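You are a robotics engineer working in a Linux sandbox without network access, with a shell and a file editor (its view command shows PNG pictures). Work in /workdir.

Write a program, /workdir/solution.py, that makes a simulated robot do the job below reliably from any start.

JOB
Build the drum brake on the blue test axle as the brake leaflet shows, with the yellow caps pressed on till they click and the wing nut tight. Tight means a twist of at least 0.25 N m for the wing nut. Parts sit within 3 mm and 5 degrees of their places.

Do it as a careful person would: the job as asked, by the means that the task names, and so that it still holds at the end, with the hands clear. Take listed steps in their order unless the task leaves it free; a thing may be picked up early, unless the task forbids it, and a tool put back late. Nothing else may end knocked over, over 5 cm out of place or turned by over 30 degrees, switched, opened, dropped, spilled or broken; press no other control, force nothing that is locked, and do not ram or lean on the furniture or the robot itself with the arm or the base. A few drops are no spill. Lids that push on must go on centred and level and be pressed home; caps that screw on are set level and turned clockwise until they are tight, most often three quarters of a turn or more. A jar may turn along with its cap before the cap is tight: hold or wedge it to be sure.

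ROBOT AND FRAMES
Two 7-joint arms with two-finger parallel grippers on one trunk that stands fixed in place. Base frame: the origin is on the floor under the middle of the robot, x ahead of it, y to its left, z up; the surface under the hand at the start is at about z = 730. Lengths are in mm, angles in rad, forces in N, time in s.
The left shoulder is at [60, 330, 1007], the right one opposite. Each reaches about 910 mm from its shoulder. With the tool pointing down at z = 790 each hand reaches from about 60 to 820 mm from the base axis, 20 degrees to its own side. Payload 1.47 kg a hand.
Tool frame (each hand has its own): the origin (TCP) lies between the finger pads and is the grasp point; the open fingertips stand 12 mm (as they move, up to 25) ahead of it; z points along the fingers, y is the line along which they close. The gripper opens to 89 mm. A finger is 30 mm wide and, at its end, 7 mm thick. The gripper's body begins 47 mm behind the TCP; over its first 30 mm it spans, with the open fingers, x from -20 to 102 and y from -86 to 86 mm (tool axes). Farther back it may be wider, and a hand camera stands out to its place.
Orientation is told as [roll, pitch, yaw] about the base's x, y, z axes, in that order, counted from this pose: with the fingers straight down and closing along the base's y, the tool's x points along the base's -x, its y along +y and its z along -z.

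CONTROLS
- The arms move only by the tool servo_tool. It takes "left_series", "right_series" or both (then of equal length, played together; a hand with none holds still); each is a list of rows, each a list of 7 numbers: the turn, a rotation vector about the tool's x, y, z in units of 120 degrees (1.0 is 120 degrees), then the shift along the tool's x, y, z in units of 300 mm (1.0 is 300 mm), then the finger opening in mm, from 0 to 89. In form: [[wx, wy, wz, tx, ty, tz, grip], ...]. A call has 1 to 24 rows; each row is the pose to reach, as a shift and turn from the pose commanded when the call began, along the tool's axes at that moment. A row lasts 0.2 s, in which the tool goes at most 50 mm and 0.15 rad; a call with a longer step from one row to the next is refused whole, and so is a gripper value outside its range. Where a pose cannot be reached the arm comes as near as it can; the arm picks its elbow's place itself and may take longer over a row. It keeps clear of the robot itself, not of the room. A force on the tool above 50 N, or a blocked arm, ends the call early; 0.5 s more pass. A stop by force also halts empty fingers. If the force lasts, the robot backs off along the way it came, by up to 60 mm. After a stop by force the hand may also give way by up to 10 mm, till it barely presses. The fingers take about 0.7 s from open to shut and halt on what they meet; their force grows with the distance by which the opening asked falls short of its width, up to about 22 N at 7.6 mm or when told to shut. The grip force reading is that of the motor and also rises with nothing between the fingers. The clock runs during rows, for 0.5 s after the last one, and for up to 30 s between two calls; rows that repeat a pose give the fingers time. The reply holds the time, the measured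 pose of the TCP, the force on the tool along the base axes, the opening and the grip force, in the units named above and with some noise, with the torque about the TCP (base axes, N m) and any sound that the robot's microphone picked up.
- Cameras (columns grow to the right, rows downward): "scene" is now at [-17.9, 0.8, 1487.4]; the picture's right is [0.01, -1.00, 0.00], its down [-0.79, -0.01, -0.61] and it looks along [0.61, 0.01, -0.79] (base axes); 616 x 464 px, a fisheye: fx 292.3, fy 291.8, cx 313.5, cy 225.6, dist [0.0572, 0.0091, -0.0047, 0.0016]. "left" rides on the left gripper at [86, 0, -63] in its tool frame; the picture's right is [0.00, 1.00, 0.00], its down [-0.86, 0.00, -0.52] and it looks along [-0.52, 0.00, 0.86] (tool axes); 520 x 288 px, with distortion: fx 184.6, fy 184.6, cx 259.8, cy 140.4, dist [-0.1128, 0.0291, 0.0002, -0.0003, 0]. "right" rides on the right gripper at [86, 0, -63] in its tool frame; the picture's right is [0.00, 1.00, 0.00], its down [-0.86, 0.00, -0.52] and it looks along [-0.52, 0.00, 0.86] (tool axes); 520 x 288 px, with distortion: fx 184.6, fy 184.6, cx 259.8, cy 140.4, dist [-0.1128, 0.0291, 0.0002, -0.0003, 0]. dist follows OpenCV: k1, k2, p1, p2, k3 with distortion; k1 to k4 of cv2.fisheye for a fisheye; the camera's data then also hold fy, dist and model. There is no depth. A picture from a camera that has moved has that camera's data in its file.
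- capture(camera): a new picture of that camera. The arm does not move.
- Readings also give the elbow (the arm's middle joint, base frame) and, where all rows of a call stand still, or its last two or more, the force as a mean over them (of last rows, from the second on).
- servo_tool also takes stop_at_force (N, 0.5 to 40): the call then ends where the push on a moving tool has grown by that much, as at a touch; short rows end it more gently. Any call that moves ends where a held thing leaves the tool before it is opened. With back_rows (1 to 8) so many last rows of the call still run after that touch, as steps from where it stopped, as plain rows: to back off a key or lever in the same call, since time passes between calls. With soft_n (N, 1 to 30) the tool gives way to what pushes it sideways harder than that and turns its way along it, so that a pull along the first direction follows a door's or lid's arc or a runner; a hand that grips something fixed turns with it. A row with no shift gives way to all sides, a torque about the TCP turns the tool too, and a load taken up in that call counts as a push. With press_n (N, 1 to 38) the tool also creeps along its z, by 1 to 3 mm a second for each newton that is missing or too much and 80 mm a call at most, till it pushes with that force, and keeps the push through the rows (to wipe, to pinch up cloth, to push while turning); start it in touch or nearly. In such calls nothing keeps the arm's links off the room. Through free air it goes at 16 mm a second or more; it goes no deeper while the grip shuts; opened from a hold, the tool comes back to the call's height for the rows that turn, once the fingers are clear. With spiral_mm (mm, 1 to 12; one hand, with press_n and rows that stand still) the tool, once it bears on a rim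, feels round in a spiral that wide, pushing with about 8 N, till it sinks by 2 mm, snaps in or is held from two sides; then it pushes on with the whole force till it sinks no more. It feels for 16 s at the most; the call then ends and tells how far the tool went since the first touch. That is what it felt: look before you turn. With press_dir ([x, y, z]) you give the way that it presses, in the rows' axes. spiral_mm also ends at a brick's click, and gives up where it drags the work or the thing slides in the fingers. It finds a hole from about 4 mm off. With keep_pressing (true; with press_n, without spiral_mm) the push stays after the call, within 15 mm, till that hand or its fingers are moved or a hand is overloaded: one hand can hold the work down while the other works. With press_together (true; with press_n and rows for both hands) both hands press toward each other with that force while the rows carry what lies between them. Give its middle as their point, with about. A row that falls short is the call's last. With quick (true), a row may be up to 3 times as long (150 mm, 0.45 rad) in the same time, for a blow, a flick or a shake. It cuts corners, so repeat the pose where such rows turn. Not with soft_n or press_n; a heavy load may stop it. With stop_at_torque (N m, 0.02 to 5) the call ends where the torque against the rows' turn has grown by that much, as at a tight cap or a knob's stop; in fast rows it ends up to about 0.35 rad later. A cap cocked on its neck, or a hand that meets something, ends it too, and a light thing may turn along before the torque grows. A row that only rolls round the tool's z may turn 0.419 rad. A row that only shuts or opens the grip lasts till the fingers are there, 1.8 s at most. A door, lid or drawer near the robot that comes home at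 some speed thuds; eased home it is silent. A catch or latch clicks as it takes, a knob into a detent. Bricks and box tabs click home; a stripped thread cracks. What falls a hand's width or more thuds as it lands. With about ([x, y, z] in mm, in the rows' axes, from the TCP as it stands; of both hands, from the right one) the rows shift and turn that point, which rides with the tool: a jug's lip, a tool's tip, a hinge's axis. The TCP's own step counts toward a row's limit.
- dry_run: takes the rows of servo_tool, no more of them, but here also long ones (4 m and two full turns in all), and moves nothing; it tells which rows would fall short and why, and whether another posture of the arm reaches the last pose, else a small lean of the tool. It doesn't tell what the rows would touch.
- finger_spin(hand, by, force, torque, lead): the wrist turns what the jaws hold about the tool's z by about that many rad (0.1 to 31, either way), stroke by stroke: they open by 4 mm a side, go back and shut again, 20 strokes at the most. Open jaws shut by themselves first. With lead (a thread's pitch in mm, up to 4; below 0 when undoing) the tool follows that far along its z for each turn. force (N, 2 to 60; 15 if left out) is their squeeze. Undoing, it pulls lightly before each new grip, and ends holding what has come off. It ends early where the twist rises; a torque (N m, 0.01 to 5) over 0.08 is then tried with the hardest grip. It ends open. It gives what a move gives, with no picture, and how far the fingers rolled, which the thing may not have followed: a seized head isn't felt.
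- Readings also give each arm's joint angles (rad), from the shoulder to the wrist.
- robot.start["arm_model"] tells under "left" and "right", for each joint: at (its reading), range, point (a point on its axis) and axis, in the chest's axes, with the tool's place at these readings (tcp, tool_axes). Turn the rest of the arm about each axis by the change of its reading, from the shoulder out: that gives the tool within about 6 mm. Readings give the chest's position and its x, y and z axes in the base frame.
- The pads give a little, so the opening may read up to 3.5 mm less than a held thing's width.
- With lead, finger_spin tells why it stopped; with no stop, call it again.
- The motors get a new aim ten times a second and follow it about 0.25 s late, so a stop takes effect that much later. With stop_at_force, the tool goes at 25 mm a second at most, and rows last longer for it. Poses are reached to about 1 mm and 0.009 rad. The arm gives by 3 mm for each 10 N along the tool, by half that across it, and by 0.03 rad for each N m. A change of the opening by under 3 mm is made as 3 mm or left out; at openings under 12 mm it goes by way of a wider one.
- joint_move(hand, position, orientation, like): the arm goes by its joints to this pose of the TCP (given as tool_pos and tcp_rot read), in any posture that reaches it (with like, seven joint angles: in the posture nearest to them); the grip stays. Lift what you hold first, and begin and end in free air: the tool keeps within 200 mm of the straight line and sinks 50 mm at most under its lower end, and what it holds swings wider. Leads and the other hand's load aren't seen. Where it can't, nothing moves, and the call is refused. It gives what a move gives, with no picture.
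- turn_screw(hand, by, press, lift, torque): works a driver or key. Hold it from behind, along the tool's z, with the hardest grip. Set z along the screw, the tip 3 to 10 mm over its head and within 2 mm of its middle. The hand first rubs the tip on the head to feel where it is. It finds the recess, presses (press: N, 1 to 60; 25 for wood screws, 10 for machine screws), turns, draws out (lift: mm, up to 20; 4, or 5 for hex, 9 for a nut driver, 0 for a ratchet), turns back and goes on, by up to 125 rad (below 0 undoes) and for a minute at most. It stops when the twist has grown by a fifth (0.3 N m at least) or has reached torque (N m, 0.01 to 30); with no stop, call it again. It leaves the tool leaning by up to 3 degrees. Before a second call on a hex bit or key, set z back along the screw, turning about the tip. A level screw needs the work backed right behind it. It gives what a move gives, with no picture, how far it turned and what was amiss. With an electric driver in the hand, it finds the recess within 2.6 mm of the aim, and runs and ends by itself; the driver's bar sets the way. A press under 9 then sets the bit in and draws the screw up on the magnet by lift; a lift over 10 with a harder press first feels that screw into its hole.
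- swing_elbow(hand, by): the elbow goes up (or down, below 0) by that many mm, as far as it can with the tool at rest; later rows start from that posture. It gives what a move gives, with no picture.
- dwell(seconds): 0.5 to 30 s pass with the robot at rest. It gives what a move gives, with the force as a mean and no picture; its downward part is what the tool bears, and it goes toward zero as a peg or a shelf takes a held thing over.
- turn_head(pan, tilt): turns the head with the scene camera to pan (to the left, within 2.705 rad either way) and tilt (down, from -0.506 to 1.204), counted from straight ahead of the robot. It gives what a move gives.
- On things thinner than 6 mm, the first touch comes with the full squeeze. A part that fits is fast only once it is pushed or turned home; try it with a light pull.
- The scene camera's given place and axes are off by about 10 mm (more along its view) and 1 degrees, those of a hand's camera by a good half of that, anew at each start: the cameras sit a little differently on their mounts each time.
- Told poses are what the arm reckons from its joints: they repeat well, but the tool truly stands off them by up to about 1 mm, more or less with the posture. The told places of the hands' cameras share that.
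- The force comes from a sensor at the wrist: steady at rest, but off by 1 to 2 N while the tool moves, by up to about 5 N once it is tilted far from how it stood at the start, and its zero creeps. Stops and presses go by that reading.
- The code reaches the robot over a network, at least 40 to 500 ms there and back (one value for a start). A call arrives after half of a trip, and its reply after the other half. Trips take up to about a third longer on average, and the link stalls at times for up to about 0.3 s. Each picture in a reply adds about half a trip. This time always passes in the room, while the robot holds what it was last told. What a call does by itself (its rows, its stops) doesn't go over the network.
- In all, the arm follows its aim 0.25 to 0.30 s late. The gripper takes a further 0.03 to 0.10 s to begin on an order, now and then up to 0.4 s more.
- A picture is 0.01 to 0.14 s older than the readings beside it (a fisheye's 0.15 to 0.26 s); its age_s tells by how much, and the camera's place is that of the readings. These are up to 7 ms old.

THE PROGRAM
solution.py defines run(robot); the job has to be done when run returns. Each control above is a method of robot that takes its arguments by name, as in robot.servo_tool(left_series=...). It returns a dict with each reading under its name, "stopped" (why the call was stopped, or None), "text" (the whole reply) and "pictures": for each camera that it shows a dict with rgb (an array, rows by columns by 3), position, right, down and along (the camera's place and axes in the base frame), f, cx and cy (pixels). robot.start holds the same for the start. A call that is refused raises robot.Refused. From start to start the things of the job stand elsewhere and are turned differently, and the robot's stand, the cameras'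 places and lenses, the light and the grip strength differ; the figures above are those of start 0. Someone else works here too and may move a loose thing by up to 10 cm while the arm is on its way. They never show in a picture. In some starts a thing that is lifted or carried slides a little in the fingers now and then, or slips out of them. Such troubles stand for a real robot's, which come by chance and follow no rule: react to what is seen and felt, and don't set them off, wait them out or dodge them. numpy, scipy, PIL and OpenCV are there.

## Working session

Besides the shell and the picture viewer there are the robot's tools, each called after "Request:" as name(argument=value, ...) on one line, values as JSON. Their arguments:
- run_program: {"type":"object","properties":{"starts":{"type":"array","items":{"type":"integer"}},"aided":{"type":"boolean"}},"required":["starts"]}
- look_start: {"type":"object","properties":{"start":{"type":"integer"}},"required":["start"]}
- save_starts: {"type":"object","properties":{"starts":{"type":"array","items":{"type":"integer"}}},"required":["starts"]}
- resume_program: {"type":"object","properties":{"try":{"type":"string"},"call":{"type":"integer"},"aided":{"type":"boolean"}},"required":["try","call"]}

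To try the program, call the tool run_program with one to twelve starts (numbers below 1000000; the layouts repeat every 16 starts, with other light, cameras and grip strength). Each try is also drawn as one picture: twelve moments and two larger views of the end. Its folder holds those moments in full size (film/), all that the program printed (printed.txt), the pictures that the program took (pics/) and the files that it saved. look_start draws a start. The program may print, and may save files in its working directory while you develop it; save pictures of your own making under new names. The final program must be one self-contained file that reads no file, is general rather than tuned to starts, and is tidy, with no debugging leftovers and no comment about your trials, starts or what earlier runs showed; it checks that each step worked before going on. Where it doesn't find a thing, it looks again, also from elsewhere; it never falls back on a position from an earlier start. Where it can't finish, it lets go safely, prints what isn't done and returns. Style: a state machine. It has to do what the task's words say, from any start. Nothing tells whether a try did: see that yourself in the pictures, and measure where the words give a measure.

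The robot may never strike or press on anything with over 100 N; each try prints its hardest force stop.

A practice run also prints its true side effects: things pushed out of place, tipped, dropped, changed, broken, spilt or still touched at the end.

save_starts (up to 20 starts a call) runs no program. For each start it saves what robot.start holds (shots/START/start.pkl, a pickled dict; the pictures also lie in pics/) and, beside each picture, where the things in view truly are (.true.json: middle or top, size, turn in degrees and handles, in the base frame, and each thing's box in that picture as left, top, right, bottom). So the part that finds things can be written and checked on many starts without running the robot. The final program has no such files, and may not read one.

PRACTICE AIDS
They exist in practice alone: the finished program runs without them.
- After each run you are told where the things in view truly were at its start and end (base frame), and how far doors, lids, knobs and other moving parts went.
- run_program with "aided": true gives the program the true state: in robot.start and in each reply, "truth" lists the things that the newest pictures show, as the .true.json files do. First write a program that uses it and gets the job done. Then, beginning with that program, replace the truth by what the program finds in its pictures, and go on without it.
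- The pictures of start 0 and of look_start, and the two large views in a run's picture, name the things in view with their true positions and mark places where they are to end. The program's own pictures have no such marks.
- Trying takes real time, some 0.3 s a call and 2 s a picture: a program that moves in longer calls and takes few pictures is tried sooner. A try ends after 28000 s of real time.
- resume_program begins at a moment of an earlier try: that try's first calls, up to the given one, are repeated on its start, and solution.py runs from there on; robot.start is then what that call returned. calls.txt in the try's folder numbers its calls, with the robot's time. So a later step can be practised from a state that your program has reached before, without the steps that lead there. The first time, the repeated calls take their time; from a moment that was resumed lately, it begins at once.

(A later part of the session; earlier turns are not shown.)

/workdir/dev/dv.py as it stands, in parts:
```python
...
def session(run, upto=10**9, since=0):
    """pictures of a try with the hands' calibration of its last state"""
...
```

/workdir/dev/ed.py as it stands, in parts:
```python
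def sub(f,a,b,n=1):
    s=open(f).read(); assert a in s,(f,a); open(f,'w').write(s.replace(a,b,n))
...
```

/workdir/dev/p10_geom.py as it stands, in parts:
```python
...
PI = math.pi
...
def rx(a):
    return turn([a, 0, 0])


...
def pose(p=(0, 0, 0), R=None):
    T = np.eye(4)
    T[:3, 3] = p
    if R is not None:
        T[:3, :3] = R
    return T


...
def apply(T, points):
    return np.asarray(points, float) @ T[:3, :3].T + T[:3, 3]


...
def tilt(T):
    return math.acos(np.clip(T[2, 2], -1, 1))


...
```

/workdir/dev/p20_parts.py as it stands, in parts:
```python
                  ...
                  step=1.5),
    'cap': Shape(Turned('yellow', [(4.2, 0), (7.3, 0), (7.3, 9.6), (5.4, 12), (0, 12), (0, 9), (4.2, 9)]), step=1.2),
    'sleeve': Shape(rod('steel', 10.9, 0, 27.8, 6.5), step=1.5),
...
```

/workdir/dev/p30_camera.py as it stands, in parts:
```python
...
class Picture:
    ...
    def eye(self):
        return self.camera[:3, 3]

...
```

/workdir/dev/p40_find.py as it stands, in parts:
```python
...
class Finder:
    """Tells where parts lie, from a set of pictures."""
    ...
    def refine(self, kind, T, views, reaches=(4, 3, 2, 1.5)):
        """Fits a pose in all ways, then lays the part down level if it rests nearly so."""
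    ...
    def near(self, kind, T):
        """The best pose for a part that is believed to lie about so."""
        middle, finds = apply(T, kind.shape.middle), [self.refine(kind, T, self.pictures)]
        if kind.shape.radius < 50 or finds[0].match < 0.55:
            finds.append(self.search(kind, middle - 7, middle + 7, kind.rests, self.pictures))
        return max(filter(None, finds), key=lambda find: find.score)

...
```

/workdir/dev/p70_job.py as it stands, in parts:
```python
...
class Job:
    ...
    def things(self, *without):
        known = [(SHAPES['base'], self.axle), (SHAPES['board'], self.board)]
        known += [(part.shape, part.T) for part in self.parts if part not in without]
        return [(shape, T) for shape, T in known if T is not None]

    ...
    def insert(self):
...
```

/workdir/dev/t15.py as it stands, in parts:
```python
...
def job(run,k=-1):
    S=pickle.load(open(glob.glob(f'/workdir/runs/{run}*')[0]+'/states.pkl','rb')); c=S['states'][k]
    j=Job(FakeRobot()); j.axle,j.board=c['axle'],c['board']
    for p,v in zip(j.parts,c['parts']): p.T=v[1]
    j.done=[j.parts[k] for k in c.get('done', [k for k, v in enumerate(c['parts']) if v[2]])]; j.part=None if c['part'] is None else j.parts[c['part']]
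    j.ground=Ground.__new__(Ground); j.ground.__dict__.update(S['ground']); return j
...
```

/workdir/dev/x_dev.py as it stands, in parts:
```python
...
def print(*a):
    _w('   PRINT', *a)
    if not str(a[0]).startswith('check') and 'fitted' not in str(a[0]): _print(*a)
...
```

```bash
cd /workdir/dev && cat ed.py t14.py && cp -r /workdir/dev /workdir/bak_031 && python3 - <<'E'
import sys; sys.path.insert(0,'.')
from ed import *
sub('p20_parts.py',"[(4.2, 0), (7.3, 0), (7.3, 9.6), (5.4, 12), (0, 12), (0, 9), (4.2, 9)]), step=1.2),",
 "[(4.2, 0), (7.3, 0), (7.3, 9), (7, 10.3), (6.1, 11.4), (4.6, 12), (0, 12), (0, 9), (4.2, 9)]),\n                 step=1.2),")
E
cat > t16.py <<'E'
from dv import *
from t15 import job
for run in sorted(glob.glob('/workdir/runs/031_*')):
    run=run.split('/')[-1]
    S,H,P,g=session(run,0,1)
    for k,s in enumerate(S):
        if s['state']=='inspect' and s['parts'][s['part']][0]==sys.argv[1]:
            P=session(run,S[k+1]['call'],s['call']+1)[2]; j=job(run,k); j.axle=S[k+1]['axle']
            if not P: continue
            f=Finder(P,j.things(j.part),j.ground); kind=j.part.kind
            r=f.near(kind,j.part.T); mid=apply(r.T,kind.shape.middle)
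            alt=[f.refine(kind,pose(mid-R@kind.shape.middle,R),P) for R in (np.eye(3),rx(PI))]
            print(run,s['call'],'%.0f %.2f'%(r.score,r.match),mid,'tilt %.0f'%np.degrees(tilt(r.T)),' | '.join('%.0f %.2f %.0f z%.1f'%(a.score,a.match,np.degrees(tilt(a.T)),apply(a.T,kind.shape.middle)[2]) for a in alt))
E
timeout 550 python3 t16.py cap
```

```text
def sub(f,a,b,n=1):
    s=open(f).read(); assert a in s,(f,a); open(f,'w').write(s.replace(a,b,n))
def between(f,a,b,new):
    s=open(f).read(); i=s.index(a); j=s.index(b,i) if b else len(s); open(f,'w').write(s[:i]+new+s[j:])
# offline survey recognition: t14.py [-p] RUN...
from dv import *
import resource,cProfile,pstats
def survey(run):
    if run.startswith('020'):
        H,P=calibrated(run); A=H['right'].axle; k=int(run.split('start')[1])
    else:
        S,H,P,g=session(run,10**9 if 0 else [s for s in pickle.load(open(glob.glob(f'/workdir/runs/{run}*')[0]+'/states.pkl','rb'))['states'] if s['state']=='choose'][0]['call']); A=[s for s in S if s['state']=='choose'][0]['axle']; k=int(run.split('start')[1])
    for p in P: del p.raw
    j=Job.__new__(Job); j.parts=[Part(s.name) for s in STEPS]; j.axle=A; j.board=None; j.done=[]
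    t=time.process_time(); j.ground=Ground(P,A); j.board=find_board(j.ground,P,j.things())
    hints=j.recognise(P,A[:2,3]-[310,500],A[:2,3]+[370,450])
    T=truth(k); out=[]
    for name,at in [(p.name,p.T) for p in j.parts]+[('board',j.board)]:
        if at is None: out.append(name+' MISSING'); continue
        e=min([np.linalg.norm(apply(at,SHAPES[name].middle)-t['centre']) for n,_,t in T if n==name] or [-1])
        if e>4 or e<0: out.append('%s %.0f'%(name,e))
    print(run,len(P),'cpu %.0f'%(time.process_time()-t),'rss %.0f'%(resource.getrusage(0).ru_maxrss/1024),'foreign %d'%j.ground.foreign.sum(),out,np.array(hints).round().tolist(),flush=True)
    return j
if __name__=='__main__':
    a=sys.argv[1:]
    if a[0]=='-p':
        cProfile.run('survey(a[1])','/tmp/prof'); pstats.Stats('/tmp/prof').sort_stats('cumtime').print_stats(32)
    else:
        for r in a: survey(r)
031_start256 604 811 0.63 [ 376.85 -318.04  732.71] tilt 180 635 0.71 0 z736.3 | 807 0.62 180 z732.7
031_start256 657 552 0.58 [502.74  39.77 795.89] tilt 82 523 0.30 0 z794.8 | 515 0.40 171 z795.8
031_start256 668 760 0.60 [ 674.46 -292.89  733.04] tilt 180 680 0.84 0 z736.2 | 754 0.61 180 z733.0
031_start256 721 541 0.54 [501.96  64.73 794.76] tilt 95 538 0.33 0 z795.0 | 524 0.68 180 z792.7
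031_start257 654 825 0.64 [ 511.82 -279.25  743.18] tilt 180 664 0.77 0 z745.3 | 823 0.63 180 z743.2
031_start257 708 801 0.71 [509.41 -79.52 733.63] tilt 180 661 0.83 0 z736.4 | 795 0.71 180 z733.6
031_start257 754 592 0.65 [452.5  -11.52 795.94] tilt 90 537 0.44 0 z796.5 | 556 0.67 180 z793.8
031_start257 763 788 0.66 [ 228.51 -259.52  733.7 ] tilt 180 641 0.78 0 z736.9 | 785 0.65 180 z733.7
031_start257 803 744 0.76 [301.84 -42.38 737.13] tilt 89 523 0.59 0 z740.4 | 570 0.43 180 z734.8
031_start257 851 520 0.55 [451.56  14.21 793.92] tilt 180 495 0.48 0 z795.7 | 530 0.56 180 z793.9
031_start259 144 759 0.64 [387.35  56.77 741.3 ] tilt 180 655 0.89 0 z743.7 | 757 0.64 180 z741.3
031_start259 1084 888 0.85 [308.33 114.89 735.13] tilt 180 520 0.88 0 z738.9 | 879 0.85 180 z735.1
031_start259 1124 937 0.86 [303.81 120.14 735.41] tilt 180 528 0.80 0 z738.9 | 931 0.86 180 z735.5
031_start259 1176 -535 0.01 [451.01  87.36 792.93] tilt 0 -549 0.02 0 z791.6 | -377 0.41 180 z792.1
031_start259 1217 783 0.61 [526.07  79.39 732.45] tilt 180 646 0.79 0 z735.2 | 785 0.61 180 z732.5
031_start259 1270 583 0.75 [450.37  88.78 792.14] tilt 180 498 0.03 0 z794.3 | 572 0.74 180 z792.1
031_start259 1357 561 0.80 [604.64  76.86 737.92] tilt 77 380 0.71 0 z740.7 | 342 0.39 180 z737.1
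031_start259 1399 795 0.64 [531.04  81.91 732.32] tilt 180 645 0.81 0 z735.1 | 796 0.64 180 z732.3
031_start259 1449 588 0.66 [450.03 113.3  793.04] tilt 180 499 0.20 0 z795.5 | 571 0.65 180 z793.0
031_start260 820 741 0.60 [ 518.25 -249.23  732.98] tilt 180 615 0.75 0 z736.6 | 741 0.59 180 z733.0
031_start260 866 501 0.63 [651.3  -11.79 793.58] tilt 180 423 0.15 0 z791.9 | 490 0.62 180 z793.6
031_start260 877 824 0.67 [ 534.55 -368.75  732.97] tilt 180 621 0.75 0 z736.7 | 809 0.66 180 z733.0
031_start260 927 489 0.61 [651.25  13.69 793.6 ] tilt 180 474 0.08 0 z796.1 | 493 0.62 180 z793.6
031_start261 901 905 0.72 [612.43 -54.77 733.7 ] tilt 180 672 0.75 0 z736.8 | 900 0.72 180 z733.7
031_start261 942 -555 0.28 [397.28 -49.13 737.71] tilt 126 -622 0.10 0 z738.0 | -732 0.16 180 z738.3
031_start261 963 1025 0.89 [380.67 -45.3  736.24] tilt 180 598 0.81 0 z739.4 | 1036 0.90 180 z736.2
031_start261 1000 646 0.63 [395.18 -36.95 739.71] tilt 102 631 0.84 0 z739.6 | 1056 0.92 180 z736.6
031_start261 1037 629 0.61 [393.97 -26.89 739.33] tilt 101 660 0.85 0 z739.3 | 1074 0.92 180 z736.2
031_start261 1074 772 0.83 [395.77 -25.38 737.7 ] tilt 85 619 0.72 0 z740.7 | 633 0.49 180 z735.6
031_start261 1110 821 0.64 [394.15 -26.62 733.52] tilt 180 703 0.81 0 z737.0 | 826 0.64 180 z733.5
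031_start261 1157 560 0.62 [551.32 -62.47 796.53] tilt 98 524 0.14 0 z797.1 | 549 0.64 180 z794.4
031_start261 1166 819 0.67 [ 309.3  -268.76  733.63] tilt 180 658 0.81 0 z737.8 | 813 0.67 180 z733.7
031_start261 1217 585 0.51 [552.   -36.67 795.48] tilt 174 526 0.16 0 z796.8 | 543 0.64 180 z794.2
031_start262 694 815 0.62 [578.46 -92.87 743.63] tilt 180 629 0.71 0 z746.3 | 821 0.63 180 z743.6
031_start262 734 -664 0.20 [388.59   9.46 738.97] tilt 124 -594 0.15 0 z740.2 | -783 0.12 180 z741.0
031_start262 759 1045 0.91 [405.37   4.13 736.86] tilt 180 617 0.85 0 z739.3 | 1042 0.92 180 z736.9
031_start262 797 953 0.88 [379.56  14.5  736.84] tilt 180 520 0.74 0 z739.4 | 945 0.87 180 z736.8
031_start262 833 962 0.91 [384.13   4.5  736.65] tilt 180 558 0.81 0 z739.8 | 964 0.91 180 z736.7
031_start262 873 742 0.76 [384.02  14.2  738.12] tilt 89 578 0.69 0 z741.4 | 623 0.46 172 z736.7
031_start262 913 741 0.75 [384.01  14.18 738.6 ] tilt 90 595 0.73 0 z742.2 | 533 0.39 180 z737.8
031_start262 953 753 0.75 [383.93  14.18 738.31] tilt 89 612 0.72 0 z741.5 | 574 0.40 180 z736.9
031_start262 994 738 0.75 [383.83  14.17 738.31] tilt 89 604 0.71 0 z741.2 | 592 0.43 180 z736.4
031_start262 1038 728 0.74 [383.92  14.28 738.18] tilt 89 578 0.67 0 z741.5 | 586 0.43 180 z736.1
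031_start262 1080 727 0.75 [383.89  14.24 738.38] tilt 90 572 0.69 0 z741.8 | 601 0.46 180 z735.6
031_start262 1122 751 0.76 [383.81  14.26 738.24] tilt 89 606 0.70 0 z741.5 | 629 0.45 180 z736.0
031_start262 1162 741 0.75 [383.92  13.99 738.48] tilt 89 577 0.70 0 z741.8 | 556 0.40 180 z737.2
031_start262 1201 719 0.72 [383.9   14.16 738.08] tilt 88 582 0.66 0 z741.5 | 628 0.46 180 z735.2
031_start262 1245 720 0.74 [383.8   14.16 738.08] tilt 90 588 0.71 0 z741.8 | 602 0.46 180 z735.3
031_start262 1290 722 0.76 [384.    14.12 738.3 ] tilt 88 568 0.66 0 z741.1 | 540 0.40 180 z736.5
031_start262 1332 739 0.74 [383.83  14.34 737.96] tilt 88 581 0.66 0 z741.1 | 568 0.41 173 z737.3
031_start262 1375 723 0.74 [383.84  14.3  738.1 ] tilt 89 582 0.70 0 z741.7 | 586 0.41 180 z736.5
031_start264 104 656 0.55 [537.38 -69.38 741.25] tilt 180 589 0.80 0 z743.2 | 655 0.54 180 z741.2
031_start266 815 752 0.67 [637.01 -70.53 734.  ] tilt 180 625 0.81 0 z737.3 | 747 0.66 180 z734.0
031_start266 865 529 0.61 [601.5  -11.24 794.05] tilt 180 503 0.06 0 z796.4 | 535 0.61 180 z794.0
031_start266 874 716 0.62 [708.33  68.83 733.8 ] tilt 180 633 0.83 0 z736.3 | 692 0.64 180 z733.8
031_start266 929 506 0.67 [602.49  13.98 793.83] tilt 180 479 0.25 0 z796.1 | 505 0.66 180 z793.8
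```

```bash
cd /workdir/dev; wc -l p*.py x_dev.py; cat p10_geom.py p20_parts.py
```

```text
   318 p10_geom.py
   162 p20_parts.py
   250 p30_camera.py
    64 p35_base.py
   310 p40_find.py
   281 p50_hand.py
   174 p60_plan.py
   706 p70_job.py
    90 x_dev.py
  2355 total
import copy
import math
from collections import Counter, namedtuple
from functools import cache, cached_property

import cv2
import numpy as np
from scipy import ndimage
from scipy.spatial.transform import Rotation

# ---------------------------------------------------------------------------
# Geometry.  A pose is a 4 x 4 matrix; lengths are in mm, angles in rad.
# ---------------------------------------------------------------------------

PI = math.pi
DOWN = np.diag([-1.0, 1.0, -1.0])
UP = np.array([0.0, 0.0, 1.0])


def rad(degrees):
    return math.radians(degrees)


def wrap(angle, period=2 * PI):
    return (angle + period / 2) % period - period / 2


def unit(v):
    return v / np.maximum(np.linalg.norm(v, axis=-1, keepdims=True), 1e-9)


def turn(vector):
    return cv2.Rodrigues(np.array(vector, float))[0]


def rx(a):
    return turn([a, 0, 0])


def ry(a):
    return turn([0, a, 0])


def rz(a):
    return turn([0, 0, a])


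def turn_vector(R):
    return Rotation.from_matrix(R).as_rotvec()


def pose(p=(0, 0, 0), R=None):
    T = np.eye(4)
    T[:3, 3] = p
    if R is not None:
        T[:3, :3] = R
    return T


def inv(T):
    return pose(-T[:3, :3].T @ T[:3, 3], T[:3, :3].T)


def apply(T, points):
    return np.asarray(points, float) @ T[:3, :3].T + T[:3, 3]


def shifted(T, by):
    return pose(T[:3, 3] + by, T[:3, :3])


def heading(v):
    return math.atan2(v[1], v[0])


def tilt(T):
    return math.acos(np.clip(T[2, 2], -1, 1))


# ---------------------------------------------------------------------------
# Solids.  A shape knows its outline from any eye point and what hides it.
# ---------------------------------------------------------------------------

# How each material shows, as a mix of streaks in (redder, bluer) than the table:
# start, end, width, then brightness, its spread and the streak's share.
TONES = {
    'wood': [((0, 0), (0.045, 0), 0.027, 0, 0.29, 1), ((-0.02, 0.04), (0.08, -0.07), 0.03, -0.45, 0.4, 0.14)],
    'steel': [((-0.16, 0.3), (-0.11, 0.22), 0.028, 0.05, 0.4, 0.6), ((-0.11, 0.22), (0.05, -0.08), 0.03, -0.6, 0.45, 0.4),
              ((-0.16, 0.3), (-0.4, 0.52), 0.04, -0.7, 0.45, 0.15)],
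    'dark': [((-0.14, 0.28), (0.02, 0.05), 0.035, -0.85, 0.35, 1)],
    'brass': [((-0.02, -0.12), (0.11, -0.6), 0.05, -0.25, 0.35, 1), ((-0.15, 0.15), (-0.02, -0.12), 0.05, -0.1, 0.45, 0.15)],
    'yellow': [((0, -0.3), (0.06, -1.05), 0.065, 0.22, 0.25, 1)],
    'red': [((0.3, 0.2), (0.75, 0), 0.09, -0.5, 0.5, 1)],
    'brown': [((0.02, 0.13), (0.28, -0.14), 0.035, -0.3, 0.32, 1)],
    'blue': [((-0.25, 0.43), (-0.54, 0.61), 0.04, -0.2, 0.4, 1)],
}


def along_segment(a, b, step):
    n = max(1, round(float(np.linalg.norm(b - a)) / step + 0.013))
    return a + (np.arange(n)[:, None] + 0.5) / n * (b - a)


def in_polygon(polygon, u, v):
    inside = np.zeros(u.shape, bool)
    for (u0, v0), (u1, v1) in zip(polygon, np.roll(polygon, -1, 0)):
        if v0 != v1:
            inside ^= ((v0 > v) != (v1 > v)) & (u < u0 + (v - v0) * (u1 - u0) / (v1 - v0))
    return inside


def sharp_corners(polygon):
    ahead = unit(np.roll(polygon, -1, 0) - polygon)
    return (ahead * np.roll(ahead, 1, 0)).sum(1) < math.cos(rad(35))


class Turned:
    """A counter-clockwise (radius, height) profile swept round z, in full or along an arc."""

    def __init__(self, tone, profile, at=(0, 0, 0), R=None, arc=None):
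        self.tone, self.profile, self.T, self.arc = tone, np.array(profile, float), pose(at, R), arc

    def corners(self):
        r, z = self.profile[:, 0].max(), self.profile[:, 1]
        a = np.linspace(*(self.arc or (0, 2 * PI)), 25)
        return np.array([[k * math.cos(t), k * math.sin(t), h] for t in a
                         for k in (r, self.profile[:, 0].min()) for h in (z.min(), z.max())])

    def covers(self, angle):
        return True if self.arc is None else (angle - self.arc[0]) % (2 * PI) < self.arc[1] - self.arc[0]

    def contains(self, p):
        return (in_polygon(self.profile, np.hypot(p[..., 0], p[..., 1]) + 1e-6, p[..., 2])
                & self.covers(np.arctan2(p[..., 1], p[..., 0])))

    def sides(self):
        return [(a, b) for a, b in zip(self.profile, np.roll(self.profile, -1, 0)) if a[0] + b[0] > 0]

    def ring(self, r, step):
        a0, a1 = self.arc or (0, 2 * PI)
        a = along_segment(np.array([a0]), np.array([a1]), min(step / max(r, 0.1), 0.6))[:, 0]
        return np.cos(a), np.sin(a)

    def creases(self, step):
        for (r, z), sharp in zip(self.profile, sharp_corners(self.profile)):
            if r > 0 and sharp:
                c, s = self.ring(r, step)
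                yield np.c_[r * c, r * s, z + 0 * c], np.c_[-s, c, 0 * c]
        for angle in self.arc or ():
            plane = np.array([[math.cos(angle), math.sin(angle), 0], [0, 0, 1]])
            for a, b in self.sides():
                p = along_segment(a, b, step) @ plane
                yield p, np.tile(unit(b - a) @ plane, (len(p), 1))

    def skin(self, step):
        for a, b in self.sides():
            d = unit(b - a)
            for r, z in along_segment(a, b, step):
                c, s = self.ring(r, step)
                yield np.c_[r * c, r * s, z + 0 * c], np.c_[d[1] * c, d[1] * s, -d[0] + 0 * c]

    def limbs(self, eye, step):
        """The lines along which the curved faces turn away from the eye."""
        rows = [np.c_[p, np.tile(unit(b - a), (len(p), 1))] for a, b in self.sides() if b[1] > a[1]
                for p in [along_segment(a, b, step)]]
        r, z, dr, dz = np.tile(np.vstack(rows), (2, 1)).T
        cosine = (r + dr * (eye[2] - z) / dz) / max(math.hypot(eye[0], eye[1]), 1e-6)
        angle = heading(eye) + np.repeat([1, -1], len(r) // 2) * np.arccos(np.clip(cosine, -1, 1))
        c, s = np.cos(angle), np.sin(angle)
        return np.c_[r * c, r * s, z], np.c_[dr * c, dr * s, dz], (np.abs(cosine) < 1) & self.covers(angle)


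class Slab:
    """A counter-clockwise outline drawn out along z."""

    def __init__(self, tone, outline, z0, z1, at=(0, 0, 0), R=None):
        self.tone, self.outline, self.z, self.T = tone, np.array(outline, float), (z0, z1), pose(at, R)

    def corners(self):
        return np.array([[x, y, z] for x, y in self.outline for z in self.z])

    def contains(self, p):
        return in_polygon(self.outline, p[..., 0], p[..., 1]) & (p[..., 2] > self.z[0]) & (p[..., 2] < self.z[1])

    def creases(self, step):
        for a, b, sharp in zip(self.outline, np.roll(self.outline, -1, 0), sharp_corners(self.outline)):
            lines = [(np.r_[a, z], np.r_[b, z]) for z in self.z]
            for u, v in lines + [(np.r_[a, self.z[0]], np.r_[a, self.z[1]])] * int(sharp):
                p = along_segment(u, v, step)
                yield p, np.tile(unit(v - u), (len(p), 1))

    def skin(self, step):
        low, high = self.outline.min(0), self.outline.max(0)
        x, y = np.meshgrid(*[along_segment(low[[k]], high[[k]], step)[:, 0] for k in (0, 1)])
        face = np.c_[x.ravel(), y.ravel()][in_polygon(self.outline, x.ravel(), y.ravel())]
        for z, sign in zip(self.z, (-1, 1)):
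            yield np.c_[face, np.full(len(face), z)], np.tile(sign * UP, (len(face), 1))
        for a, b in zip(self.outline, np.roll(self.outline, -1, 0)):
            d, p = unit(b - a), along_segment(a, b, step)
            for z in along_segment(np.array(self.z[:1]), np.array(self.z[1:]), step)[:, 0]:
                yield np.c_[p, np.full(len(p), z)], np.tile([d[1], -d[0], 0], (len(p), 1))

    def limbs(self, eye, step):
        return np.zeros((0, 3)), np.zeros((0, 3)), np.zeros(0, bool)


def rod(tone, r, z0, z1, bore=0.0, **where):
    return Turned(tone, [(bore, z0), (r, z0), (r, z1), (bore, z1)], **where)


def pin(tone, r, z0, z1, **where):
    """A rod with a ball end."""
    dome = [(r * math.cos(a), z1 - r + r * math.sin(a)) for a in np.radians([0, 30, 60])]
    return Turned(tone, [(0, z0), (r, z0), *dome, (0, z1)], **where)


def block(tone, x0, x1, y0, y1, z0, z1, **where):
    return Slab(tone, [(x0, y0), (x1, y0), (x1, y1), (x0, y1)], z0, z1, **where)


class Shape:
    CELL = 0.5

    def __init__(self, *solids, step=2.0):
        self.solids, self.step, self.aspects = solids, step, {}
        corners = np.vstack([apply(s.T, s.corners()) for s in solids])
        self.low, self.high = corners.min(0), corners.max(0)
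        self.middle = (self.low + self.high) / 2
        self.radius = float(np.linalg.norm(corners - self.middle, axis=1).max())

    @cached_property
    def grid(self):
        """Which cells lie well inside the shape."""
        origin = self.low - 2 * self.CELL
        grid = np.zeros(np.ceil((self.high - origin) / self.CELL).astype(int) + 3, bool)
        for solid in self.solids:
            corners = (apply(solid.T, solid.corners()) - origin) / self.CELL
            xs, ys, zs = (slice(max(0, int(a) - 1), min(n, int(b) + 2))
                          for a, b, n in zip(corners.min(0), corners.max(0), grid.shape))
            for x in range(xs.start, xs.stop):
                cells = np.moveaxis(np.mgrid[x:x + 1, ys, zs], 0, -1)[0]
                grid[x, ys, zs] |= solid.contains(apply(inv(solid.T), origin + (cells + 0.5) * self.CELL))
        return ndimage.binary_erosion(grid)

    def filled(self, points):
        cells = ((points - np.float32(self.low)) / self.CELL + 2).astype(np.int32)
        return self.grid.take(np.ravel_multi_index(tuple(np.moveaxis(cells, -1, 0)), self.grid.shape, mode='clip'))

    def hides(self, points, eye):
        """Which points the shape hides from the eye, all in the shape's own frame."""
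        rays = unit(eye - points)
        nearest = ((self.middle - points) * rays).sum(1)
        miss = np.linalg.norm(points + nearest[:, None] * rays - self.middle, axis=1)
        hidden = np.zeros(len(points), bool)
        near = np.flatnonzero((miss < self.radius) & (nearest > -self.radius))
        if len(near):
            steps = np.r_[np.arange(0, 12, 0.6), np.arange(12, 2 * self.radius, 1.2)]
            reach = np.maximum(nearest[near] - self.radius, 0)[:, None] + steps
            start, way = np.float32(points[near, None]), np.float32(rays[near, None])
            hidden[near] = self.filled(start + np.float32(reach[..., None]) * way).any(1)
        return hidden

    def gathered(self, pieces):
        points, vectors, tones = [], [], []
        for solid in self.solids:
            for p, v in pieces(solid):
                points.append(apply(solid.T, p))
                vectors.append(v @ solid.T[:3, :3].T)
                tones += [list(TONES).index(solid.tone)] * len(p)
        return np.vstack(points), np.vstack(vectors), np.array(tones)

    @cached_property
    def creases(self):
        return self.gathered(lambda solid: solid.creases(self.step))[:2]

    @cached_property
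    def skin(self):
        """Points spread over the surface, with their normals and tones."""
        return self.gathered(lambda solid: solid.skin(1.3 * self.step))

    @cached_property
    def points(self):
        return np.vstack([self.skin[0], self.creases[0]])

    def lines(self, eye):
        points, tangents = ([a] for a in self.creases)
        real = [np.ones(len(points[0]), bool)]
        for solid in self.solids:
            p, t, ok = solid.limbs(apply(inv(solid.T), eye), self.step)
            points.append(apply(solid.T, p))
            tangents.append(t @ solid.T[:3, :3].T)
            real.append(ok)
        return np.vstack(points), np.vstack(tangents), np.concatenate(real)

    def outline(self, eye):
        """Points and directions of all edges that the eye sees."""
        points, tangents, real = self.lines(eye)
        real[real] = ~self.hides(points[real], eye)
        return points[real], tangents[real]

    def aspect(self, direction):
        """Samples of the edges and the surface that show from about that direction, around the middle."""
        key = tuple(np.rint(3 * unit(direction)).astype(int))
        if key not in self.aspects:
            toward = unit(np.array(key, float) + [0.03, 0.02, 0])
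            eye, shuffle = self.middle + 220 * toward, np.random.default_rng(0).permutation
            points, tangents, real = self.lines(eye)
            edge = shuffle(np.flatnonzero(real))[:350]
            lengths = np.linalg.norm(np.cross(tangents, toward), axis=1) * self.step * real.sum() / len(edge)
            edge = edge[~self.hides(points[edge], eye)]
            spots, normals, tones = self.skin
            facing = (normals * unit(eye - spots)).sum(1)
            face = shuffle(np.flatnonzero(facing > 0.1))[:200]
            areas = facing * (1.3 * self.step) ** 2 * (facing > 0.1).sum() / len(face)
            face = face[~self.hides(spots[face], eye)]
            self.aspects[key] = (points[edge] - self.middle, tangents[edge], lengths[edge],
                                 spots[face] - self.middle, tones[face], areas[face])
        return self.aspects[key]


# ---------------------------------------------------------------------------
# The things of the job.  The axle's frame has its origin at the foot of the
# axle, x toward the torque pin and y toward the anchor pins.
# ---------------------------------------------------------------------------

TABLE = 730.0
AXLE_TOP = 108.0
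TORQUE_PIN = (78.0, 0.0, 0.0)
BUSH = (0.0, -42.0, 0.0)


def anchor(side):
    return np.array([13.0 * side, 42.0, 0.0])


def shoe_shape(side, lining):
    def arc(a, b):
        return (rad(a), rad(b)) if side > 0 else (rad(180 - b), rad(180 - a))

    toe = np.array([(5.2, -50), (13.9, -48.6), (11.2, -33.2), (5.2, -33.2)]) * [side, 1]
    posts = [solid for y in (-22, 22) for solid in (rod('steel', 4.9, 9.3, 13.6, at=(34 * side, y, 0)),
                                                    pin('steel', 2.3, 13.6, 22, at=(34 * side, y, 0)))]
    return Shape(rod('steel', 9.5, 5, 21.8, 4.45, at=anchor(side)),
                 rod('steel', 48, 6, 9.3, 34, arc=arc(-74, 61)),
                 rod('steel', 50.9, 0, 21.7, 48, arc=arc(-74, 57)),
                 rod(lining, 54.9, 2, 19.7, 50.9, arc=arc(-64, 50)),
                 Slab('steel', toe[::side], 3, 18.8), *posts)


WING = [(11.2, 2), (21, 12), (24.3, 21), (22.4, 25.4), (16.6, 24.8), (9.5, 11)]

SHAPES = {
    'base': Shape(block('blue', -61.1, 91, -56.9, 56.9, 0, 8), rod('blue', 17.7, 8, 29.7),
                  rod('steel', 5.9, 29.7, AXLE_TOP), rod('blue', 7.9, 8, 29.5, at=TORQUE_PIN),
                  pin('steel', 3.9, 29.5, 46.3, at=TORQUE_PIN),
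                  *[rod('steel', 5.8, 8, 11.8, at=(x, y, 0)) for x in (-50, 80) for y in (-46, 46)], step=2.5),
    'board': Shape(block('wood', -112, 112, -88, 88, 0, 10), rod('wood', 15, 10, 34, 7, at=(-73.3, 63.2, 0)),
                   *[solid for x, r in ((-38, 3.5), (-12, 3.5), (-88, 4.9))
                     for solid in (rod('wood', r + 3.2, 10, 18, at=(x, 0, 0)), rod('wood', r, 18, 23, at=(x, 0, 0)))],
                   step=2.5),
    'plate': Shape(Turned('steel', [(6.35, 0), (65.8, 0), (65.8, 7.7), (63.6, 7.7), (63.6, 5), (13.8, 5),
                                    (13.8, 16), (6.35, 16)]),
                   rod('brass', 10.7, 0, 6.6, 6.9, at=BUSH), rod('steel', 9.3, 0, 5.5, 4.4, at=TORQUE_PIN),
                   block('steel', 65, 72, -7.7, 7.7, 0, 5.5),
                   *[solid for side in (-1, 1) for solid in (rod('steel', 7, 5, 10, at=anchor(side)),
                                                             pin('steel', 3.9, 10, 38.4, at=anchor(side)))], step=2.5),
    'cam': Shape(rod('steel', 5.7, 0, 22), rod('steel', 9.7, 22, 23.6), block('steel', -3.8, 3.8, -9.7, 9.7, 23.6, 43.8),
                 step=1.5),
    'leading shoe': shoe_shape(1, 'brown'),
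    'trailing shoe': shoe_shape(-1, 'dark'),
    'spring': Shape(rod('brass', 4.7, -23.7, 23.7, R=ry(PI / 2)),
                    *[rod('brass', 5.5, -0.9, 0.9, 3.2, at=(x, 0, 0)) for x in (-34, 34)], step=1.5),
    'link': Shape(block('dark', -6, 6, -6, 6, 0, 2.7), *[rod('dark', 8.5, 0, 2.7, 4.7, at=(x, 0, 0)) for x in (-13, 13)],
                  step=1.5),
    'cap': Shape(Turned('yellow', [(4.2, 0), (7.3, 0), (7.3, 9), (7, 10.3), (6.1, 11.4), (4.6, 12), (0, 12), (0, 9), (4.2, 9)]),
                 step=1.2),
    'sleeve': Shape(rod('steel', 10.9, 0, 27.8, 6.5), step=1.5),
    'drum': Shape(rod('red', 62.1, 0, 38.8, 56.8), rod('red', 14.9, 33.3, 51.6, 6.5),
                  *[block('red', 13.5, 57.2, -5.5, 5.5, 33.3, 38.7, R=rz(rad(90 + 72 * k))) for k in range(5)], step=2.5),
    'washer': Shape(rod('brass', 14.8, 0, 2.5, 6.6), step=1.5),
    'nut': Shape(rod('steel', 11.4, 0, 10.9, 6.2), *[Slab('steel', WING, -2, 2, R=rz(a) @ rx(PI / 2)) for a in (0, PI)],
                 step=1.5),
}


def resting(down):
    """The turn that brings a direction of a thing straight down."""
    down = unit(np.array(down, float) + [1e-6, 0, 0])
    return turn(unit(np.cross(down, -UP)) * math.acos(np.clip(-down[2], -1, 1)))


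class Kind:
    """What is known of a kind of part.

    It looks the same after 1/spins of a turn (0: any turn) and, with flips, upside down.  downs are its
    directions that may point down at rest.  A grip is a middle, the line of closing and the width;
    bites tell how far past that middle the fingertips may go, the best first.  Let go within the angle
    topple of a resting pose, it falls into it."""

    def __init__(self, name, spins, flips, downs, grips, bites, topple):
        self.topple = topple
        self.name, self.shape, self.spins, self.grips, self.bites = name, SHAPES[name], spins, grips, bites
        self.tone = np.bincount(self.shape.skin[2]).argmax()
        self.rests = [resting(down) for down in downs]
        self.flips = [np.eye(3), rx(PI)][:1 + flips]
        self.twins = [rz(2 * PI * k / (spins or 24)) @ flip for flip in self.flips for k in range(spins or 24)]

    def about_middle(self, R):
        return pose(self.shape.middle - R @ self.shape.middle, R)

    def apart(self, A, B):
        """How far the points of the part lie apart at two poses, at most, if what looks alike counts as alike."""
        points = self.shape.creases[0][::7] - self.shape.middle
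        shift = apply(A, self.shape.middle) - apply(B, self.shape.middle)
        turns = np.array(self.twins)
        if not self.spins:
            turns = np.array([flip @ rz(heading(M[:2, 0] + M[1::-1, 1] * [1, -1]))
                              for flip in self.flips for M in [(B[:3, :3] @ flip).T @ A[:3, :3]]])
        return float(np.linalg.norm(shift + points @ (A[:3, :3] - B[:3, :3] @ turns).swapaxes(1, 2), axis=2).max(1).min())

    def levelled(self, R):
        """The nearest turn at which the part stands on one of its ends."""
        return resting(R[:, 2] * -np.sign(R[2, 2] + 1e-9)) @ R

    def depth(self, R):
        """How far the part reaches below its middle when turned by R."""
        return float(-((self.shape.points - self.shape.middle) @ R[2]).min())

    def headings(self, rest):
        """The turns about the vertical that make a resting part look different."""
        period = 2 * PI
        if abs(rest[2, 2]) > 0.99:
            period = period / self.spins if self.spins else 0.01
        return [rz(a) @ rest for a in np.linspace(0, period, math.ceil(period * self.shape.radius / 5.5), endpoint=False)]


def round_grips(z, width, step=15, first=0.0):
    return [((0, 0, z), rz(rad(a))[:, 0], width) for a in np.arange(first, 180, step)]


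def shoe_grips(side):
    outward = [np.array([side * math.cos(a), math.sin(a), 0]) for a in np.radians([0, -28, 22, -54, 40])]
    return [*[(50.1 * out + z * UP, out, 9.7) for out in outward for z in (17, 1.2)], ((50 * side, 0, 10.85), (0, 0, 1), 21.7)]


UPRIGHT = (0, 0, -1)
KINDS = {kind.name: kind for kind in (
    Kind('plate', 1, False, [UPRIGHT, (0, -0.27, 0.96)], round_grips(12, 27.6, 45, 22.5), (5, 3), 0.6),
    Kind('cam', 2, False, [UPRIGHT, (0.96, 0, 0.28), (0.98, 0, -0.19), (0, 1, 0), (0.8, 0.6, 0), (0.8, -0.6, 0)],
         [((0, 0, 36), (1, 0, 0), 7.6), ((0, 0, 36), (0, 1, 0), 19.4)], (6, 3), 0),
    *[Kind(name, 1, False, [UPRIGHT, UP, (1, 0, 0), (-1, 0, 0)], shoe_grips(side), (2, 4), 1.2)
      for name, side in (('leading shoe', 1), ('trailing shoe', -1))],
    Kind('spring', 2, True, [UPRIGHT, (0, 0.55, -0.83), (0, -0.55, -0.83)],
         [((0, 0, 0), (1, 0, 0), 79), *[((x, 0, 0), rx(rad(a))[:, 1], 9.4) for x in (0, -14, 14) for a in range(-60, 61, 20)]],
         (3.6,), 0),
    Kind('link', 2, True, [UPRIGHT], [((0, 0, 1.35), (0, 1, 0), 17), ((0, 0, 1.35), (1, 0, 0), 43)], (2.3, 1.05), 0.6),
    Kind('cap', 0, False, [UPRIGHT, (1, 0, 0), UP], round_grips(5.5, 14.6), (3, 1.5), 0.6),
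    Kind('sleeve', 0, True, [UPRIGHT, (1, 0, 0)], [grip for z in (13.9, 20, 7.8) for grip in round_grips(z, 21.8, 20)], (2, 5), 0.4),
    Kind('drum', 5, False, [UPRIGHT, UP], round_grips(45, 29.8, 18), (5, 3.5), 0.6),
    Kind('washer', 0, True, [UPRIGHT], round_grips(1.25, 29.6), (2.2, 0.95), 0.6),
    Kind('nut', 2, False, [UPRIGHT, (0, 0.84, 0.54), (0, 1, 0), UP],
         [*[((0, 0, 6), rz(rad(a))[:, 1], 22.8) for a in (0, -16, 16)], ((0, 0, 21), (1, 0, 0), 48.6)], (3, 1.5), 0.6))}

# The steps of the leaflet.  seat: where the part goes in the axle's frame; catches: the heights above
# that at which it may catch on a pin; fall: from how high it may be let go; lean: how far the tool may lean.
Step = namedtuple('Step', 'name carrier seat catches fall lean')
STEPS = [Step('plate', 'axle', (0, 0, 30), (78, 16.3), 3, 0.3),
         Step('cam', 'plate', (0, -42, 15), (21.6,), 12, 1.0),
         Step('leading shoe', 'plate', (0, 0, 35), (28.4, 20.8), 4, 0.45),
         Step('trailing shoe', 'plate', (0, 0, 35), (28.4, 20.8), 4, 0.45),
         Step('spring', 'shoes', (0, -22, 50), (), 12, 0.01),
         Step('spring', 'shoes', (0, 22, 50), (), 12, 0.01),
         Step('link', 'plate', (0, 42, 57), (11.4,), 4, 0.25),
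         Step('cap', 'plate', (13, 42, 60), (8.4,), 0, 0.45),
         Step('cap', 'plate', (-13, 42, 60), (8.4,), 0, 0.45),
         Step('sleeve', 'axle', (0, 0, 46), (62,), 25, 0.45),
         Step('drum', 'axle', (0, 0, 40), (34.7, 17), 4, 0.3),
         Step('washer', 'axle', (0, 0, 92), (16,), 8, 0.45),
         Step('nut', 'axle', (0, 0, 94.5), (13.5,), 0, 0.01)]
THREAD, PITCH = 10.5, 1.8
```

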